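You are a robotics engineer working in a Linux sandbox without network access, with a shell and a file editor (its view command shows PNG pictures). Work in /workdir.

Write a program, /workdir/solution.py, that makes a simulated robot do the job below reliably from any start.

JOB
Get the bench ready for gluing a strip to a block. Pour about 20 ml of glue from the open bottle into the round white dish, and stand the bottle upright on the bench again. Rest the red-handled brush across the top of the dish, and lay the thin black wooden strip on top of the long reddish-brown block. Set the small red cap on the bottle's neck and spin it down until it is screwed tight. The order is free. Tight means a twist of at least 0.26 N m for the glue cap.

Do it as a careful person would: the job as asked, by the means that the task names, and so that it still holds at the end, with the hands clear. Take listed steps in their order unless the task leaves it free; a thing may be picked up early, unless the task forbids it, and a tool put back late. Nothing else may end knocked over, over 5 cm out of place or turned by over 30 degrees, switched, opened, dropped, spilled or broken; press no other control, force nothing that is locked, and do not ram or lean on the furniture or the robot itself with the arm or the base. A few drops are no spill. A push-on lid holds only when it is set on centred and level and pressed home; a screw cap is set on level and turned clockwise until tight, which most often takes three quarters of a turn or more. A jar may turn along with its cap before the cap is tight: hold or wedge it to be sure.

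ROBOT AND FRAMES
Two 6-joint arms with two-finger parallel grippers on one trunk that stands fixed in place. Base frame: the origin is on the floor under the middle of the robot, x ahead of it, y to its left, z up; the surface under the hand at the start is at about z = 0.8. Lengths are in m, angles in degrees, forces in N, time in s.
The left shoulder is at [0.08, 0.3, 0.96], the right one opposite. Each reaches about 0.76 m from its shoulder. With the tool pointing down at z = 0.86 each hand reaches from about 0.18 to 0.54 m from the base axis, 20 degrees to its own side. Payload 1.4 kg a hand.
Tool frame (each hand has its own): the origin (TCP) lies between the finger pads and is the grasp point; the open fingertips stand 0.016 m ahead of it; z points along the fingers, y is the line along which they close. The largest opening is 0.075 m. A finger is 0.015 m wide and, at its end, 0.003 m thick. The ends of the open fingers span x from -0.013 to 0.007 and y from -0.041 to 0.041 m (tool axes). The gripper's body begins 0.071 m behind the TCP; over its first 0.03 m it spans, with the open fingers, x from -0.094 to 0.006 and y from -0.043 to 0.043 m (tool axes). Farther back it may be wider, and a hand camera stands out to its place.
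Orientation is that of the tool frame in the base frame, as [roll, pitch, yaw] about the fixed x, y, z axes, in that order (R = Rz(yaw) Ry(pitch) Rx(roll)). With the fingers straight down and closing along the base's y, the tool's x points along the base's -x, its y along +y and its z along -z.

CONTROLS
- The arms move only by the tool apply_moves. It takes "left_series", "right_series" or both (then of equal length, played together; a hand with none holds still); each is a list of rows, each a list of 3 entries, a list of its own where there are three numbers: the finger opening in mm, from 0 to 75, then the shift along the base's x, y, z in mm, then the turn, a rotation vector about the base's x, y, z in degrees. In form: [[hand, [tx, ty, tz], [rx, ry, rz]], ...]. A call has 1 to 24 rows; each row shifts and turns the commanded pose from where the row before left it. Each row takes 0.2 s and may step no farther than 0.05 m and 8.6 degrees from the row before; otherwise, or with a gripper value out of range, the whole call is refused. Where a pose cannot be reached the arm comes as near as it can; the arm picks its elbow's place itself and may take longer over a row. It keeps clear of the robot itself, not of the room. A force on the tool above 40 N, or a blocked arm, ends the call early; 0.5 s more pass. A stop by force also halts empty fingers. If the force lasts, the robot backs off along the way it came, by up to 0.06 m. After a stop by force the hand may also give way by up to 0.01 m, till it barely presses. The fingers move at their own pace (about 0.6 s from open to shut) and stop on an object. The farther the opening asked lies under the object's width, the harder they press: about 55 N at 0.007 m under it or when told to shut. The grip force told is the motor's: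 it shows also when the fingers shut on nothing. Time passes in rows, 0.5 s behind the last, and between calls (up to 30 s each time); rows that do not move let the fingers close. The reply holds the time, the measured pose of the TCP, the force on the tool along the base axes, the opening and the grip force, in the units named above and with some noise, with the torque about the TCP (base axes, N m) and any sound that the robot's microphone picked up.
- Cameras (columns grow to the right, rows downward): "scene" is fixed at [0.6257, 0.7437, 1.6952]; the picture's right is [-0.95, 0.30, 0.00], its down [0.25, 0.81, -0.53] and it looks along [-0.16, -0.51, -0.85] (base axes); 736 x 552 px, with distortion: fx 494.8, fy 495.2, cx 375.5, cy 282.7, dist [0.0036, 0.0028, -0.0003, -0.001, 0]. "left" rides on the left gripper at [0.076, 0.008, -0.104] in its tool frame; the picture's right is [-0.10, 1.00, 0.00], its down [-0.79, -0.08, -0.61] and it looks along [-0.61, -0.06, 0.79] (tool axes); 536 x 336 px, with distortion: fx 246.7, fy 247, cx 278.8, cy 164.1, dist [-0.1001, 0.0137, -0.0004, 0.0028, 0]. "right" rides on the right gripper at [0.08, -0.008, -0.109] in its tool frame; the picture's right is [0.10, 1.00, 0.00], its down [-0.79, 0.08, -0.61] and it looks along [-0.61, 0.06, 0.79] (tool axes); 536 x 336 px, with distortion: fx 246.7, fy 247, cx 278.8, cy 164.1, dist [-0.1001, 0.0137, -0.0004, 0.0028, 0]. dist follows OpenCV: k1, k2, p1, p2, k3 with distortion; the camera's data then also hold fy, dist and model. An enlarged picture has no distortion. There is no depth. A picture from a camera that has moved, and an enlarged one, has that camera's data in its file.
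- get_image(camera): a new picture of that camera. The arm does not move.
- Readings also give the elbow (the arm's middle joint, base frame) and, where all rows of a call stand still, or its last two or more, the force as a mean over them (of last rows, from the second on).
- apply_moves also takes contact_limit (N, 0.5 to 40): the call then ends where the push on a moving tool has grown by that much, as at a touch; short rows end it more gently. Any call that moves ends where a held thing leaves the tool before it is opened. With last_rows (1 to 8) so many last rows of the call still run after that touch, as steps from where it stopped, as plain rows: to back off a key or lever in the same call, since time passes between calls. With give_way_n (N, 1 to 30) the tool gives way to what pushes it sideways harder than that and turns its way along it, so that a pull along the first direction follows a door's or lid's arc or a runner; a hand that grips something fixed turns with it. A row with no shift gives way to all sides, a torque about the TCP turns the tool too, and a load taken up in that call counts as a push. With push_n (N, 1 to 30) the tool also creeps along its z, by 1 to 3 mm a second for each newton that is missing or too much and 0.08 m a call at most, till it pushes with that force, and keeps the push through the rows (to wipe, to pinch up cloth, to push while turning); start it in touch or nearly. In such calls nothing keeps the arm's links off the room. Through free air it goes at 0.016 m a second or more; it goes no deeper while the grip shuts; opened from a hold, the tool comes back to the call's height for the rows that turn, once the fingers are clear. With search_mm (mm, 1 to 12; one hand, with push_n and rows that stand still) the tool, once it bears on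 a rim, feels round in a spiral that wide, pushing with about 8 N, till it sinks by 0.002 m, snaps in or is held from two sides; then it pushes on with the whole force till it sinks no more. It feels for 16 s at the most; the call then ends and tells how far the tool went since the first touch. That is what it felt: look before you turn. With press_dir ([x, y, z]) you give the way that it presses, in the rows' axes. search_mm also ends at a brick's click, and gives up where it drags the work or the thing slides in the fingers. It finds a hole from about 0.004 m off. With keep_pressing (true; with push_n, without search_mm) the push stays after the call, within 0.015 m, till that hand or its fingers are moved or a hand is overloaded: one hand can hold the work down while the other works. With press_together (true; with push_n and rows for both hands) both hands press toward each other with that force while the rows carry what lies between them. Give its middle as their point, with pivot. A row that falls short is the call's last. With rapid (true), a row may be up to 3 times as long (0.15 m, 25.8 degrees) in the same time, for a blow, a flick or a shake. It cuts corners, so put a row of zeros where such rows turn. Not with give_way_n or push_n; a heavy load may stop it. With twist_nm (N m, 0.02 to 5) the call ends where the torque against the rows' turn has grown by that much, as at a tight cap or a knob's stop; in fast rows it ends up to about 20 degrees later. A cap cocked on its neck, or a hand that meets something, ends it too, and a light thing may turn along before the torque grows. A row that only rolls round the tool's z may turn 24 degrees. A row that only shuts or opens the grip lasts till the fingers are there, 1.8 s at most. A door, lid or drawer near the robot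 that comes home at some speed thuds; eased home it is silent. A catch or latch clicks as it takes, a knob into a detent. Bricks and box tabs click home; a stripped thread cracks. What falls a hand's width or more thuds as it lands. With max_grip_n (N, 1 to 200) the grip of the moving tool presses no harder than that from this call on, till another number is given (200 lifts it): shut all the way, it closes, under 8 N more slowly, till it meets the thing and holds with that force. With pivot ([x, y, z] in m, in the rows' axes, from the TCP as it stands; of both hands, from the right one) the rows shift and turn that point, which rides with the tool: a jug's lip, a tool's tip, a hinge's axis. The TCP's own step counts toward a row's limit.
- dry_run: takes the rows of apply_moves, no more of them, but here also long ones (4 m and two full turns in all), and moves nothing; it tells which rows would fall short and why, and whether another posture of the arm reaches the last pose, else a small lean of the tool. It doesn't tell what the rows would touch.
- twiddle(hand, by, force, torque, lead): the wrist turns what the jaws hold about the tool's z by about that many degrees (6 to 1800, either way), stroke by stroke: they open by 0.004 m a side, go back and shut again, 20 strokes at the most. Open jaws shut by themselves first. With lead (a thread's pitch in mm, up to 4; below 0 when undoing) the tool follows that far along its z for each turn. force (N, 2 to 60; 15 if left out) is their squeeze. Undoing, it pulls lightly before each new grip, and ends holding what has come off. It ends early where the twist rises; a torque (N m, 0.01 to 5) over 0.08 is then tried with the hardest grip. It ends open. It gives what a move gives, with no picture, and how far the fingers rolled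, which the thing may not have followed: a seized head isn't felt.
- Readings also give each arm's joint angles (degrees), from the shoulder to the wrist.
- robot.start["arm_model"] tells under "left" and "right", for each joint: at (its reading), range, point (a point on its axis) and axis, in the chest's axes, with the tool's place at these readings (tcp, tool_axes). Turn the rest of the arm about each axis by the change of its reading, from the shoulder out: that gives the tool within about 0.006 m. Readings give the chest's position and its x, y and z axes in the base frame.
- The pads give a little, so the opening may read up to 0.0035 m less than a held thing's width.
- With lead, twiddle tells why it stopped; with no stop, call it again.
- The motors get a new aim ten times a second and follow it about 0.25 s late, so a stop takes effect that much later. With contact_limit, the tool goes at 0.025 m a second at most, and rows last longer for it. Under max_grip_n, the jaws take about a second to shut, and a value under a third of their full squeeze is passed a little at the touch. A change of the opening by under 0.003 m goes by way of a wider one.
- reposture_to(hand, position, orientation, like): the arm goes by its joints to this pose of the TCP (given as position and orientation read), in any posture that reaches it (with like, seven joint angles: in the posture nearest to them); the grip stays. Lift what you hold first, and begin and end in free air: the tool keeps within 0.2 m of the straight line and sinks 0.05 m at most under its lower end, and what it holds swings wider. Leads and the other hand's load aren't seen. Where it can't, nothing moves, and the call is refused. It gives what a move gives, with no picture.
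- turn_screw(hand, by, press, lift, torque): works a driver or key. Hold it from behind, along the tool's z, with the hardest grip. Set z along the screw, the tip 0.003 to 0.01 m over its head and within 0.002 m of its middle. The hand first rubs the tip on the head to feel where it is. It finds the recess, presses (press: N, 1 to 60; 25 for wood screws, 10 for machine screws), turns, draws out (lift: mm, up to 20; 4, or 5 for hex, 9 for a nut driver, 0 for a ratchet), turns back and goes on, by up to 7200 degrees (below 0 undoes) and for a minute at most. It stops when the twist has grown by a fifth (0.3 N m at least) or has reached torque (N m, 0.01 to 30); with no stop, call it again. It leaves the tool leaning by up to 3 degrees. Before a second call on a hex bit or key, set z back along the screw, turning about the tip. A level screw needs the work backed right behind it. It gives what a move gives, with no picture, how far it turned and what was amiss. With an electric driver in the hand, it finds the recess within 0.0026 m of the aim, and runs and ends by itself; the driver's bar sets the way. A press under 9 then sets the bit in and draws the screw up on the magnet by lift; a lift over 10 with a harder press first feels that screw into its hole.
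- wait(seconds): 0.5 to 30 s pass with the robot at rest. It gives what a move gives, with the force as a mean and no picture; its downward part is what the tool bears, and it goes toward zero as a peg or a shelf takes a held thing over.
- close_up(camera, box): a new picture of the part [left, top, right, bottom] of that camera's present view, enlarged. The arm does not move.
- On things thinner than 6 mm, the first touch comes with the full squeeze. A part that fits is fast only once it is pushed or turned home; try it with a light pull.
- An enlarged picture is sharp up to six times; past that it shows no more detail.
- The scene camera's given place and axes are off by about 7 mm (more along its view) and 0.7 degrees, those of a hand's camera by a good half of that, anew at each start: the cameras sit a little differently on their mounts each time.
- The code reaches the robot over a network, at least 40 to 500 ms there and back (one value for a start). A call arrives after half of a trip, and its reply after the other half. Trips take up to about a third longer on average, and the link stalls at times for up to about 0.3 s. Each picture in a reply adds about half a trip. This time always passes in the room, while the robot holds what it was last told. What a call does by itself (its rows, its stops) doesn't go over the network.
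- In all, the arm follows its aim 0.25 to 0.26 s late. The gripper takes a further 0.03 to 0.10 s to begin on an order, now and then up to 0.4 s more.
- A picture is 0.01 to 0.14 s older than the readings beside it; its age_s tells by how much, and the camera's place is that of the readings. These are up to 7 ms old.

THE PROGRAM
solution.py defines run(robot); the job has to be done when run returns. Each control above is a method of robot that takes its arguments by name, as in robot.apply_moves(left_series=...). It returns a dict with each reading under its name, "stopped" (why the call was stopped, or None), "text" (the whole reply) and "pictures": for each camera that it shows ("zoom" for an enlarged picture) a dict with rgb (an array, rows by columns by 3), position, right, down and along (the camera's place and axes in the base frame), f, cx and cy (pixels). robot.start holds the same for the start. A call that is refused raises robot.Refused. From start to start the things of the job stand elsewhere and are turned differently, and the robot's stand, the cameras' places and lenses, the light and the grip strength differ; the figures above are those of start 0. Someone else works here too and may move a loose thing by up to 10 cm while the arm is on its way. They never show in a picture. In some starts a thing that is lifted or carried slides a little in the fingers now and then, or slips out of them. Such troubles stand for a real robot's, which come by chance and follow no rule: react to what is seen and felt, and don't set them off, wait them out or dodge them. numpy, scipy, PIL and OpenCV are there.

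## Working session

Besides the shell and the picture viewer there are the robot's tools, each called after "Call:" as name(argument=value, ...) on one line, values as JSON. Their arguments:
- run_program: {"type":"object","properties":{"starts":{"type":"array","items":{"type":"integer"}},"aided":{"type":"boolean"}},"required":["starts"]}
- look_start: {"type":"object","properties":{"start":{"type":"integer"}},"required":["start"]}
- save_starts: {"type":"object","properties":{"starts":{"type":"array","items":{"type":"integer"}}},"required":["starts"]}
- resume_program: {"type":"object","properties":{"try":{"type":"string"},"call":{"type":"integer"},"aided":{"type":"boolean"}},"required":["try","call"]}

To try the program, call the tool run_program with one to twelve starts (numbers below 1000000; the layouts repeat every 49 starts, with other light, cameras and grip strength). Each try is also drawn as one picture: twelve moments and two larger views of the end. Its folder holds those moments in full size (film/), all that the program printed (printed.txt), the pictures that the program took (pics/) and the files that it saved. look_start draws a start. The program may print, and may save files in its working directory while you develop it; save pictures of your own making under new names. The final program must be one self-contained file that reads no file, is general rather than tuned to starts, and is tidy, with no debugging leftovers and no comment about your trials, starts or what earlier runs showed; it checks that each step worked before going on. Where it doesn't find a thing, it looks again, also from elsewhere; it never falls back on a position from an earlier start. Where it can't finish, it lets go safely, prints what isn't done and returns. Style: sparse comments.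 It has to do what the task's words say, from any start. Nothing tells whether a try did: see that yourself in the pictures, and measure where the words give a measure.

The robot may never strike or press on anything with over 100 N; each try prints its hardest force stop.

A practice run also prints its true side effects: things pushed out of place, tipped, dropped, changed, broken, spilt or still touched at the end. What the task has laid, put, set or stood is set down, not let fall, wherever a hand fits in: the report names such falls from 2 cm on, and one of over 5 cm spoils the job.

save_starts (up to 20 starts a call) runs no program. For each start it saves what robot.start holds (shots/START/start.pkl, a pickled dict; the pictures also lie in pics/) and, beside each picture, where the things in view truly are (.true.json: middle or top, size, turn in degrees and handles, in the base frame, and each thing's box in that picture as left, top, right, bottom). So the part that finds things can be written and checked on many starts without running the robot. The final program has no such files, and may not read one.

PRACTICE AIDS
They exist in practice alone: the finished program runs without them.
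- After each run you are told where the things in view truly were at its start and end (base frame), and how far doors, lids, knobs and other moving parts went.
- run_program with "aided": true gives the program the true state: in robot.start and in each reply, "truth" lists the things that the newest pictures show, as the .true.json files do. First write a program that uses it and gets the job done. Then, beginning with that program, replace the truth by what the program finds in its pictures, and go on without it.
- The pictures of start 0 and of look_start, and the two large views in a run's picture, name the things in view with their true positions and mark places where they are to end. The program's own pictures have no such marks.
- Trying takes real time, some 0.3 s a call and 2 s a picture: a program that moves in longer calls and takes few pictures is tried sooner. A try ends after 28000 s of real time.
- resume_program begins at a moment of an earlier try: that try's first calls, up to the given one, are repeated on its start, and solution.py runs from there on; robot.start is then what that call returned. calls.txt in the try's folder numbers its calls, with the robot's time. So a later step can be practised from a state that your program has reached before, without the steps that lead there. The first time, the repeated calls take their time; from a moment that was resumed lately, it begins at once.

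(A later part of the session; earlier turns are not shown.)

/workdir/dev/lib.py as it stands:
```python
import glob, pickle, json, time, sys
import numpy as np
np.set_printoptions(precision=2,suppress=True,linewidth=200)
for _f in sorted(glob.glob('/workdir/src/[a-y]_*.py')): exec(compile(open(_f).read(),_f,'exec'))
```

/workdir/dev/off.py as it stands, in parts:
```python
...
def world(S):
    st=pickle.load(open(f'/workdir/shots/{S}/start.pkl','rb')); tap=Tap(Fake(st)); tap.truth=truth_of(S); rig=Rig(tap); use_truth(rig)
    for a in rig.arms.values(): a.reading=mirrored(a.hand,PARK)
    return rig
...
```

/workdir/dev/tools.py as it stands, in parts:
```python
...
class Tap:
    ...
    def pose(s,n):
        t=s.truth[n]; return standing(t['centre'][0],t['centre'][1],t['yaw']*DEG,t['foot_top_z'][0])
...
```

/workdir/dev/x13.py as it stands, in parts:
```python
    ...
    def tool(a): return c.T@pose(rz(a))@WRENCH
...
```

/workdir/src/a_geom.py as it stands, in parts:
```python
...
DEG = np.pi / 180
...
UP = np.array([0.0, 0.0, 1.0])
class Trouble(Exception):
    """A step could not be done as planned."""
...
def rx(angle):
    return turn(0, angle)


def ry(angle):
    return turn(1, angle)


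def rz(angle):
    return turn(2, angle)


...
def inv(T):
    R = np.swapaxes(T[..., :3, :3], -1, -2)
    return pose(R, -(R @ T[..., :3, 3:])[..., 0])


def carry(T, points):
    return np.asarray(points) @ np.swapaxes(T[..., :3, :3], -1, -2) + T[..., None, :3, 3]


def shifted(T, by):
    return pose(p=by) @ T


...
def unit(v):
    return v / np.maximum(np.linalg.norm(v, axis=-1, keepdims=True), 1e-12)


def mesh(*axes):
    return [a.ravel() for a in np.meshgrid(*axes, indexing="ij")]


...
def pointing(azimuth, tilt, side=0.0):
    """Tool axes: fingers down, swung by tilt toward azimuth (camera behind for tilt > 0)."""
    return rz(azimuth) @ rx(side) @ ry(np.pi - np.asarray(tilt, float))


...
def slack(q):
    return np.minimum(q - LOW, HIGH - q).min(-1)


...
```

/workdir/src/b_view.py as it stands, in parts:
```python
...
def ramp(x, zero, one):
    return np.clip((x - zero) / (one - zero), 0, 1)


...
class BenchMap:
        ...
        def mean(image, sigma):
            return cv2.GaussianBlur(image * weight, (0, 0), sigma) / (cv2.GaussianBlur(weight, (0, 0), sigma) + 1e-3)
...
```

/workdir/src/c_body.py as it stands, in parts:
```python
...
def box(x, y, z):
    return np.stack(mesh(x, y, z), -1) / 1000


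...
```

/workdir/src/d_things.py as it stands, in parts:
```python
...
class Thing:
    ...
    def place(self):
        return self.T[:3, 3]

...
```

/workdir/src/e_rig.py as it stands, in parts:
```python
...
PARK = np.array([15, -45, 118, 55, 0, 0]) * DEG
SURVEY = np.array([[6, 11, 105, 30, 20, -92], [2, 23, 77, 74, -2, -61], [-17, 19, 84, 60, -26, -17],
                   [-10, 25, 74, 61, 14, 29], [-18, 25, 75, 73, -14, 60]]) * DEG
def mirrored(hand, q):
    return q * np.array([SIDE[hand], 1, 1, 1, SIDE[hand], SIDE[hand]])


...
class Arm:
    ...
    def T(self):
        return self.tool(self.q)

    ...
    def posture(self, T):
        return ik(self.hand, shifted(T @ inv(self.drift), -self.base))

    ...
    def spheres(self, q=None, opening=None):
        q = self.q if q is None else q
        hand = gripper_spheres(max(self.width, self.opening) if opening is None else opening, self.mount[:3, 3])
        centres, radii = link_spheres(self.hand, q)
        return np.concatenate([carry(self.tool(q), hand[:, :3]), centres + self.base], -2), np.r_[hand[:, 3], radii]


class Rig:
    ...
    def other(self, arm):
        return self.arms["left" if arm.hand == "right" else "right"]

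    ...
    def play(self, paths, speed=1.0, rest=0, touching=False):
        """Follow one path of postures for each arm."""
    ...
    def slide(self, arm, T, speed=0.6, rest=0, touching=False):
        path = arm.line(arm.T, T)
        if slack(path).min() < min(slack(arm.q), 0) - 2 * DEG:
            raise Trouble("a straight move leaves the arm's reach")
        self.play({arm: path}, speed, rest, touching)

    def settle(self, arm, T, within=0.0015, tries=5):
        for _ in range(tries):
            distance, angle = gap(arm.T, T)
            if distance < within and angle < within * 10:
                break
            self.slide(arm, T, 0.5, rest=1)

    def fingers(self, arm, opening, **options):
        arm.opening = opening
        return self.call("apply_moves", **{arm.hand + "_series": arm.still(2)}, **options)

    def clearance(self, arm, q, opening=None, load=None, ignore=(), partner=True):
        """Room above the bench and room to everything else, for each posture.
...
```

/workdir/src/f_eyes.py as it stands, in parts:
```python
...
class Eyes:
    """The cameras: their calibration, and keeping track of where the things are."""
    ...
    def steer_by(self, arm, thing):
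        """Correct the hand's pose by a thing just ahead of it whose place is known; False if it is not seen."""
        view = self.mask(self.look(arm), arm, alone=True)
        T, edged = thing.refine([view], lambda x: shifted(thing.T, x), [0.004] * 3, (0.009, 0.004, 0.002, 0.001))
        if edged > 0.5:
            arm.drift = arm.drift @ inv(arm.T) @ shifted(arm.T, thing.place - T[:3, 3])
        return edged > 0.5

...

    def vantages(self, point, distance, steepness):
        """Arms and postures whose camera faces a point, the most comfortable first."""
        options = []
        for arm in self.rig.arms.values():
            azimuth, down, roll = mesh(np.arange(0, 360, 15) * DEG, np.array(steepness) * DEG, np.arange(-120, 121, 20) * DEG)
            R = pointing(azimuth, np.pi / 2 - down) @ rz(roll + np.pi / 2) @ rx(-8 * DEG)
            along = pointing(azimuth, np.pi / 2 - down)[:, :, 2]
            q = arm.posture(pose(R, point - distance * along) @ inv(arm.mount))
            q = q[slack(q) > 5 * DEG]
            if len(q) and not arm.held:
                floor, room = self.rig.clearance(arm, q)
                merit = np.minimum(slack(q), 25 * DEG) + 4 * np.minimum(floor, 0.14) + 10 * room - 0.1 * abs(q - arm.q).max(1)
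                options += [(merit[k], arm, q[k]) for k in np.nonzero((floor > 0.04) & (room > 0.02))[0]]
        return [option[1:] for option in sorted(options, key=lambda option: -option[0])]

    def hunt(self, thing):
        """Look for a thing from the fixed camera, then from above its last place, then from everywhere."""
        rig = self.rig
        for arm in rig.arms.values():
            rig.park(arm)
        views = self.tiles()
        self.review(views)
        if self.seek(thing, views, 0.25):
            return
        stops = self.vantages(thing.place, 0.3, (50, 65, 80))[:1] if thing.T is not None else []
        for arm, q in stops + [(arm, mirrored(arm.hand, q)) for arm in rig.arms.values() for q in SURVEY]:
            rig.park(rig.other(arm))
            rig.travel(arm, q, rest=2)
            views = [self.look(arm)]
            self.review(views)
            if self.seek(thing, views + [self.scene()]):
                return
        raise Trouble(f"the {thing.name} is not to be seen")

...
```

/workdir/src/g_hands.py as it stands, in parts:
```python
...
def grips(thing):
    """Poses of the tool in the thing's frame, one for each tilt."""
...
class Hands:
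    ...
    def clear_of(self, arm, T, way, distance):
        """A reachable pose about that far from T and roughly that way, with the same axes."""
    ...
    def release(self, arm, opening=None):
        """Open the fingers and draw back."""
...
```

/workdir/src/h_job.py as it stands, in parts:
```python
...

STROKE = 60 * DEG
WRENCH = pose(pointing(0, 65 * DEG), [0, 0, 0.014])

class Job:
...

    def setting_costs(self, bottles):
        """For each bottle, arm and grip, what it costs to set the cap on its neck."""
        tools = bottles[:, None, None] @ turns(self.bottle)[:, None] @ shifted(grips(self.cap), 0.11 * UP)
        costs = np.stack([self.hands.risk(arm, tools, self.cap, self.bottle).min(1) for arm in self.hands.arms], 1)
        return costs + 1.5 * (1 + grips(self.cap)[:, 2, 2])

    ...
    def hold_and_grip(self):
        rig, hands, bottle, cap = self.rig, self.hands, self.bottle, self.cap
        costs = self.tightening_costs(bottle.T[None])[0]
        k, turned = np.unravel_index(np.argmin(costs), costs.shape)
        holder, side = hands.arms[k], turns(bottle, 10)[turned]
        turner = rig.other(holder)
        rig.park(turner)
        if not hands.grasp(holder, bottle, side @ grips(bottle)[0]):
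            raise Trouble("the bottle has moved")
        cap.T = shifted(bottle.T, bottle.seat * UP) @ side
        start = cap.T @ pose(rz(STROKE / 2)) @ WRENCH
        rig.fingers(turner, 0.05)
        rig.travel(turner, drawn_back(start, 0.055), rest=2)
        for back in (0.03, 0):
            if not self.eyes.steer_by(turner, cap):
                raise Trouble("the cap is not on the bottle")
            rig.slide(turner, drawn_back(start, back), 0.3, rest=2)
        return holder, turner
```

View /tmp/v.png

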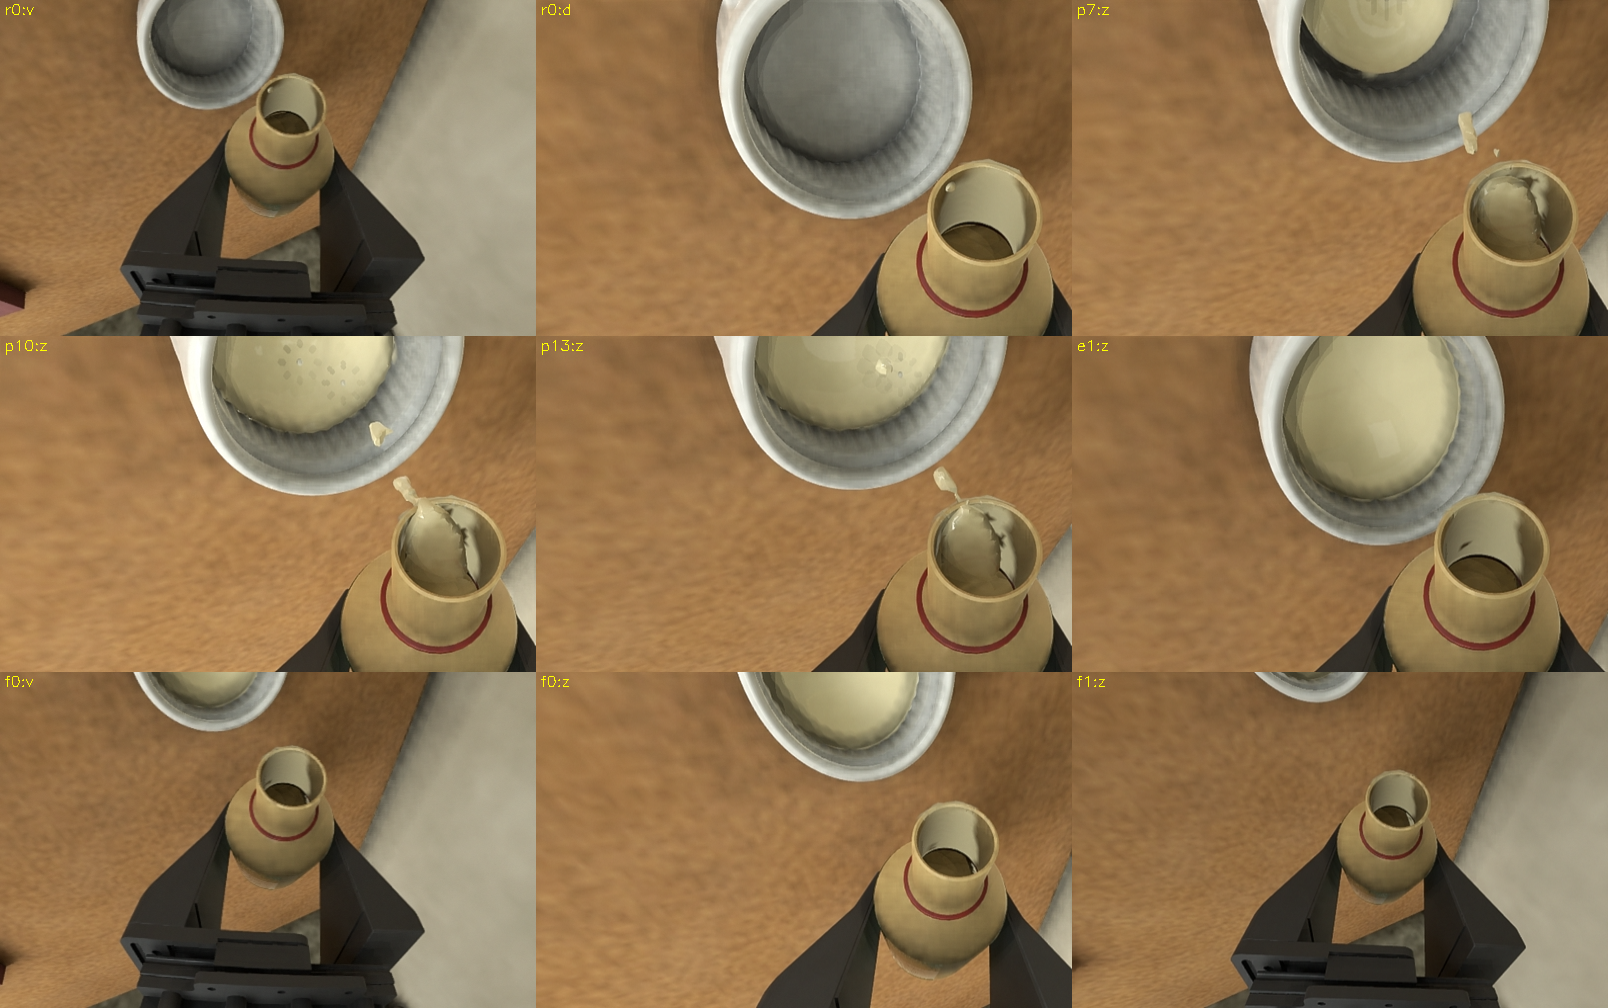

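```bash
cd /workdir; python - <<'EOF'
p='src/f_eyes.py'; s=open(p).read()
s=s.replace("if edged > 0.5:\n            arm.drift","if edged > 0.3:\n            arm.drift").replace("return edged > 0.5","return edged > 0.3")
a=s.index("    def vantages("); b=s.index("    def hunt(")
s=s[:a]+'''    def vantages(self, arm, point, distances, steepness):
        """Postures whose camera faces a point, and what each costs."""
        azimuth, down, roll, distance = mesh(np.arange(0, 360, 12) * DEG, np.array(steepness) * DEG, np.arange(-120, 121, 20) * DEG, distances)
        R = pointing(azimuth, np.pi / 2 - down)
        q = arm.posture(pose(R @ rz(roll + np.pi / 2) @ rx(-10 * DEG), point - distance[:, None] * R[:, :, 2]) @ inv(arm.mount))
        q = q[slack(q) > 5 * DEG]
        if not len(q):
            return q, np.zeros(0)
        floor, room = self.rig.clearance(arm, q, partner=mirrored(self.rig.other(arm).hand, PARK))
        cost = ramp(slack(q), 25 * DEG, 0) ** 2 + ramp(floor, 0.12, 0.02) ** 2 + ramp(room, 0.05, 0.01) ** 2 + 0.1 * abs(q - arm.q).max(1)
        free = (floor > 0.04) & (room > 0.02)
        return q[free], cost[free]

'''+s[b:]
s=s.replace('''        stops = self.vantages(thing.place, 0.3, (50, 65, 80))[:1] if thing.T is not None else []
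        for arm, q in stops + [(arm, mirrored(arm.hand, q)) for arm in rig.arms.values() for q in SURVEY]:
''','''        stops = [(arm, mirrored(arm.hand, q)) for arm in rig.arms.values() for q in SURVEY]
        for arm in rig.arms.values() if thing.T is not None else []:
            q, cost = self.vantages(arm, thing.place, [0.3], (50, 65, 80))
            stops = [(arm, q[k]) for k in np.argsort(cost)[:1]] + stops
        for arm, q in stops:
''')
open(p,'w').write(s)
p='src/h_job.py'; s=open(p).read()
s=s.replace("STROKE = 60 * DEG\n","TILTS = np.array([50, 65, 78, 88, 100]) * DEG\nSTROKE = 60 * DEG\nTIGHT = 0.42\n")
s=s.replace('''    def setting_costs(''','''    def tipped(self, azimuth, roll, tilt):
        """The bottle tilted toward an azimuth, with its lip over the middle of the dish."""
        R = rz(azimuth) @ ry(tilt)
        lip = self.dish.place + np.multiply.outer(0.074 + 0.06 * np.maximum(85 * DEG - tilt, 0), UP)
        return pose(R @ rz(roll), lip - R @ [0.011, 0, 0.114])

    def pourings(self, arm, hold):
        """The ways an arm can tip the bottle: azimuths and rolls, postures and costs, the best first."""
        ways = np.stack(mesh(np.arange(0, 360, 8) * DEG, np.arange(0, 360, 8) * DEG), 1)
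        q = arm.posture(self.tipped(ways[:, :1], ways[:, 1:], TILTS) @ inv(hold))
        smooth = (slack(q).min(1) > 3 * DEG) & (abs(np.diff(q, axis=1)).max((1, 2)) < 35 * DEG)
        ways, q = ways[smooth], q[smooth]
        if not len(q):
            return ways, q, np.zeros(0)
        floor, room = (a.reshape(len(q), -1).min(1) for a in self.rig.clearance(
            arm, q.reshape(-1, 6), 0.053, (self.bottle, hold), partner=mirrored(self.rig.other(arm).hand, PARK)))
        cost = ramp(slack(q).min(1), 16 * DEG, 2 * DEG) ** 2 + ramp(room, 0.02, 0.004) ** 2 + ramp(floor, 0.025, 0.007) ** 2
        order = [k for k in np.argsort(cost) if floor[k] > 0.008 and room[k] > 0.005]
        return ways[order], q[order], cost[order]

    def in_sight(self, arm, postures, lenses):
        """For each lens, the share of the dish's far wall that the pouring arm never covers."""
        centres, radii = arm.spheres(postures, 0.053)
        centres = np.concatenate([centres, carry(arm.tool(postures) @ arm.hold, box([0], [0], [20, 45, 70, 100]))], 1).reshape(-1, 3)
        radii = np.tile(np.r_[radii, 0.027, 0.027, 0.027, 0.014], len(postures)) + 0.008
        away = self.dish.place - lenses
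        angle = np.arctan2(away[:, 1], away[:, 0])[:, None] + np.linspace(-1.2, 1.2, 5)
        wall = self.dish.place + np.stack([0.03 * np.cos(angle), 0.03 * np.sin(angle), 0.02 + 0 * angle], -1)
        rays, offsets = unit(lenses[:, None] - wall), centres - wall[:, :, None]
        along = np.maximum(np.einsum("lwi,lwci->lwc", rays, offsets), 0)
        return ((offsets ** 2).sum(-1) - along ** 2 > radii ** 2).all(-1).mean(1)

    def plan_pour(self, arm):
        """How to tip the bottle, and the posture in which the other hand watches the glue rise."""
        watcher, best = self.rig.other(arm), (np.inf,)
        stands, strain = self.eyes.vantages(watcher, self.dish.place + 0.02 * UP, (0.24, 0.3, 0.38), (42, 52, 62))
        stands, strain = stands[np.argsort(strain)[:240]], np.sort(strain)[:240]
        lenses = (watcher.tool(stands) @ watcher.mount)[:, :3, 3]
        strain += 2 * np.linalg.norm(lenses - self.dish.place, axis=1) + 2 * abs(unit(lenses - self.dish.place)[:, 2] - 0.77)
        for way, q, cost in list(zip(*self.pourings(arm, arm.hold)))[:40]:
            if cost + strain.min(initial=np.inf) < best[0] - 0.1:
                room = np.min([self.rig.clearance(watcher, stands, partner=posture)[1] for posture in q[::2]], 0)
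                costs = cost + strain + np.where(room > 0.02, ramp(room, 0.05, 0.02), np.inf) + 3 * (1 - self.in_sight(arm, q[2:], lenses))
                best = min(best, (costs.min(), way, stands[np.argmin(costs)]), key=lambda option: option[0])
        if best[0] == np.inf:
            raise Trouble("no way to pour with the dish in sight")
        return best

    def setting_costs(''')
s=s.replace('''        return holder, turner
''','''        return holder, turner

    def tighten(self):
        """Hold the bottle with one hand and turn the cap with the other, stroke by stroke."""
        rig, cap = self.rig, self.cap
        holder, turner = self.hold_and_grip()

        def swing(start, end, press):
            return turner.posture(shifted(cap.T, -press * UP) @ pose(rz(np.linspace(start, end, 16))) @ WRENCH)

        idle, twist = None, 0
        for _ in range(12):
            rig.settle(turner, cap.T @ pose(rz(STROKE / 2)) @ WRENCH, 0.001, 2)
            rig.fingers(turner, 0, max_grip_n=40)
            angle = STROKE / 2
            while angle > -STROKE / 2 and twist < TIGHT:
                start, angle = angle, angle - (4 if twist > 0.1 else 10.1) * DEG
                rig.play({turner: swing(start, angle, 0.003)}, 0.4, rest=2, touching=True)
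                felt = (turner.moment[2] - holder.moment[2]) / 2
                idle = np.clip(felt, -0.1, 0.15) if idle is None else idle
                twist = felt - idle
            rig.fingers(turner, 0.05)
            if twist >= TIGHT:
                break
            rig.play({turner: swing(angle, STROKE / 2, 0)}, 0.8, rest=2)
            self.eyes.steer_by(turner, cap)
        rig.slide(turner, self.hands.clear_of(turner, turner.T, -turner.T[:3, 2], 0.06), 0.4)
        self.hands.release(holder)
        if twist < TIGHT:
            raise Trouble("the cap turns without getting tight")
''')
open(p,'w').write(s)
EOF
cd dev; cat > t2.py <<'EOF'
from off import *
for S in range(40):
    rig=world(S); eyes=Eyes(rig); job=Job(rig,eyes); H=job.hands; b=job.bottle; line=f'{S:2d} d {job.dish.place[:2]}'; T=b.T; hold=inv(grips(b)[0])
    for a in H.arms:
        t0=time.process_time(); ways,q,c=job.pourings(a,hold); line+=f' | {a.hand[0]} {len(c):3d} {c.min(initial=9):.2f}'
        if len(c):
            a.held,a.hold=b,hold
            try:
                cost,way,st=job.plan_pour(a); w=rig.other(a); l=(w.tool(st)@w.mount)[:3,3]; qq=a.posture(job.tipped(*way,TILTS)@inv(hold))
                line+=f' tot {cost:.2f} way {(way/DEG).round()} dist {np.linalg.norm(l-job.dish.place):.2f} el {np.arcsin(unit(l-job.dish.place)[2])/DEG:.0f} sight {job.in_sight(a,qq[2:],l[None])[0]:.1f} sc {job.in_sight(a,qq[2:],eyes.overview.T[None,:3,3])[0]:.1f}'
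            except Trouble: line+=' NONE'
            a.held=None; b.T=T
        line+=f' {time.process_time()-t0:.0f}s'
    print(line)
EOF
python t2.py
```

```text
 0 d [0.52 0.04] | l 125 0.00 tot 0.92 way [208. 216.] dist 0.32 el 54 sight 1.0 sc 0.0 1s | r  89 0.00 tot 0.90 way [160. 136.] dist 0.32 el 54 sight 1.0 sc 1.0 2s
 1 d [ 0.64 -0.14] | l   0 9.00 0s | r  78 0.00 tot 1.02 way [152. 112.] dist 0.32 el 54 sight 1.0 sc 0.0 3s
 2 d [ 0.48 -0.14] | l  67 0.00 tot 0.85 way [176. 248.] dist 0.32 el 54 sight 1.0 sc 0.0 4s | r 200 0.00 tot 0.94 way [144. 144.] dist 0.32 el 54 sight 1.0 sc 1.0 4s
 3 d [ 0.67 -0.12] | l   0 9.00 0s | r  39 0.02 tot 1.07 way [128. 128.] dist 0.40 el 54 sight 1.0 sc 0.0 0s
 4 d [ 0.66 -0.22] | l   0 9.00 0s | r  76 0.00 tot 1.13 way [120. 136.] dist 0.39 el 44 sight 1.0 sc 1.0 0s
 5 d [ 0.53 -0.16] | l  31 0.04 tot 0.91 way [192. 248.] dist 0.32 el 54 sight 1.0 sc 0.4 0s | r 166 0.00 tot 0.94 way [152. 144.] dist 0.32 el 54 sight 1.0 sc 0.0 3s
 6 d [0.49 0.07] | l 176 0.00 tot 0.90 way [192. 216.] dist 0.31 el 45 sight 1.0 sc 1.0 5s | r 104 0.00 tot 0.91 way [168. 136.] dist 0.31 el 45 sight 1.0 sc 0.0 4s
 7 d [ 0.59 -0.21] | l   0 9.00 0s | r 126 0.00 tot 1.05 way [120. 136.] dist 0.40 el 54 sight 1.0 sc 1.0 2s
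 8 d [ 0.63 -0.14] | l   2 0.91 tot 1.85 way [208. 256.] dist 0.32 el 54 sight 1.0 sc 0.4 0s | r  76 0.00 tot 1.00 way [160. 112.] dist 0.32 el 54 sight 1.0 sc 0.0 3s
 9 d [ 0.58 -0.02] | l  69 0.00 tot 0.95 way [216. 224.] dist 0.32 el 54 sight 1.0 sc 0.0 1s | r  84 0.00 tot 0.96 way [176. 112.] dist 0.31 el 45 sight 1.0 sc 0.8 7s
10 d [0.63 0.07] | l  63 0.00 tot 0.97 way [208. 240.] dist 0.32 el 54 sight 1.0 sc 1.0 2s | r  17 0.20 tot 1.20 way [152. 112.] dist 0.40 el 54 sight 1.0 sc 0.0 1s
11 d [ 0.7  -0.04] | l   0 9.00 0s | r  11 0.37 tot 1.43 way [144. 104.] dist 0.40 el 54 sight 1.0 sc 1.0 0s
12 d [ 0.53 -0.31] | l   0 9.00 0s | r 180 0.00 tot 1.08 way [128. 152.] dist 0.39 el 44 sight 1.0 sc 1.0 1s
13 d [ 0.72 -0.23] | l   0 9.00 0s | r  10 0.05 tot 3.04 way [ 96. 136.] dist 0.39 el 44 sight 1.0 sc 0.6 0s
14 d [ 0.66 -0.06] | l   8 0.33 tot 1.58 way [208. 256.] dist 0.32 el 54 sight 1.0 sc 1.0 1s | r  41 0.03 tot 1.04 way [136. 120.] dist 0.40 el 54 sight 1.0 sc 0.0 1s
15 d [0.45 0.01] | l 177 0.00 tot 0.88 way [192. 216.] dist 0.31 el 45 sight 1.0 sc 0.4 5s | r 159 0.00 tot 0.88 way [176. 144.] dist 0.31 el 45 sight 1.0 sc 0.0 3s
16 d [0.51 0.13] | l 175 0.00 tot 0.93 way [192. 216.] dist 0.31 el 45 sight 1.0 sc 1.0 5s | r  60 0.00 tot 0.96 way [168. 112.] dist 0.31 el 45 sight 1.0 sc 0.0 4s
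17 d [ 0.6  -0.21] | l   0 9.00 0s | r 114 0.00 tot 1.06 way [120. 136.] dist 0.40 el 54 sight 1.0 sc 0.0 2s
18 d [ 0.64 -0.19] | l   0 9.00 0s | r  84 0.00 tot 1.10 way [120. 144.] dist 0.39 el 44 sight 1.0 sc 1.0 1s
19 d [ 0.5  -0.16] | l  47 0.01 tot 0.87 way [192. 240.] dist 0.32 el 54 sight 1.0 sc 0.6 2s | r 194 0.00 tot 0.96 way [168. 144.] dist 0.31 el 45 sight 1.0 sc 0.0 7s
20 d [ 0.52 -0.36] | l   0 9.00 0s | r 181 0.00 tot 1.11 way [ 80. 168.] dist 0.39 el 44 sight 1.0 sc 0.0 0s
21 d [ 0.58 -0.32] | l   0 9.00 0s | r 143 0.00 tot 1.14 way [ 88. 168.] dist 0.39 el 44 sight 1.0 sc 0.2 0s
22 d [ 0.67 -0.28] | l   0 9.00 0s | r  63 0.00 tot 1.51 way [112. 128.] dist 0.39 el 44 sight 1.0 sc 1.0 0s
23 d [ 0.41 -0.2 ] | l  61 0.00 tot 0.83 way [176. 240.] dist 0.32 el 54 sight 1.0 sc 0.4 4s | r 315 0.00 tot 0.93 way [144. 144.] dist 0.32 el 54 sight 1.0 sc 0.0 3s
24 d [ 0.69 -0.1 ] | l   0 9.00 0s | r  31 0.03 tot 1.08 way [128. 120.] dist 0.40 el 54 sight 1.0 sc 1.0 0s
25 d [ 0.57 -0.21] | l   0 9.00 0s | r 144 0.00 tot 1.03 way [136. 144.] dist 0.40 el 54 sight 1.0 sc 1.0 1s
26 d [ 0.63 -0.28] | l   0 9.00 0s | r  93 0.00 tot 1.11 way [120. 136.] dist 0.39 el 44 sight 1.0 sc 0.0 0s
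27 d [ 0.37 -0.12] | l 125 0.00 tot 0.83 way [176. 216.] dist 0.31 el 45 sight 1.0 sc 1.0 4s | r 317 0.00 tot 0.89 way [160. 144.] dist 0.31 el 45 sight 1.0 sc 0.0 4s
28 d [ 0.63 -0.13] | l   5 0.59 tot 1.59 way [216. 248.] dist 0.40 el 54 sight 1.0 sc 0.0 0s | r  80 0.00 tot 1.04 way [136. 136.] dist 0.40 el 54 sight 1.0 sc 1.0 3s
29 d [ 0.71 -0.14] | l   0 9.00 0s | r  24 0.05 tot 1.24 way [128. 112.] dist 0.39 el 44 sight 1.0 sc 0.0 0s
30 d [ 0.65 -0.18] | l   0 9.00 0s | r  70 0.00 tot 1.10 way [120. 136.] dist 0.39 el 44 sight 1.0 sc 0.0 0s
31 d [ 0.69 -0.18] | l   0 9.00 0s | r  44 0.02 tot 1.12 way [128. 120.] dist 0.39 el 44 sight 1.0 sc 0.0 0s
32 d [ 0.54 -0.23] | l   4 0.83 tot 1.79 way [208. 248.] dist 0.40 el 54 sight 1.0 sc 0.6 0s | r 168 0.00 tot 1.02 way [136. 144.] dist 0.40 el 54 sight 1.0 sc 0.0 4s
33 d [ 0.67 -0.18] | l   0 9.00 0s | r  56 0.00 tot 1.11 way [128. 128.] dist 0.39 el 44 sight 1.0 sc 1.0 1s
34 d [ 0.65 -0.27] | l   0 9.00 0s | r  84 0.00 tot 1.11 way [120. 136.] dist 0.39 el 44 sight 1.0 sc 1.0 0s
35 d [ 0.67 -0.2 ] | l   0 9.00 0s | r  58 0.00 tot 1.11 way [128. 128.] dist 0.39 el 44 sight 1.0 sc 1.0 0s
36 d [0.61 0.13] | l  88 0.00 tot 0.98 way [208. 240.] dist 0.32 el 54 sight 1.0 sc 1.0 3s | r   7 0.38 tot 1.64 way [144. 112.] dist 0.40 el 54 sight 1.0 sc 0.0 1s
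37 d [ 0.54 -0.12] | l  43 0.01 tot 0.94 way [208. 232.] dist 0.32 el 54 sight 1.0 sc 0.0 1s | r 141 0.00 tot 0.94 way [152. 144.] dist 0.32 el 54 sight 1.0 sc 0.4 3s
38 d [ 0.52 -0.03] | l  95 0.00 tot 0.92 way [200. 224.] dist 0.32 el 54 sight 1.0 sc 1.0 3s | r 126 0.00 tot 0.92 way [152. 144.] dist 0.32 el 54 sight 1.0 sc 0.0 2s
39 d [ 0.48 -0.05] | l 115 0.00 tot 0.91 way [208. 216.] dist 0.32 el 54 sight 1.0 sc 1.0 4s | r 162 0.00 tot 0.91 way [168. 144.] dist 0.31 el 45 sight 1.0 sc 0.0 2s
```

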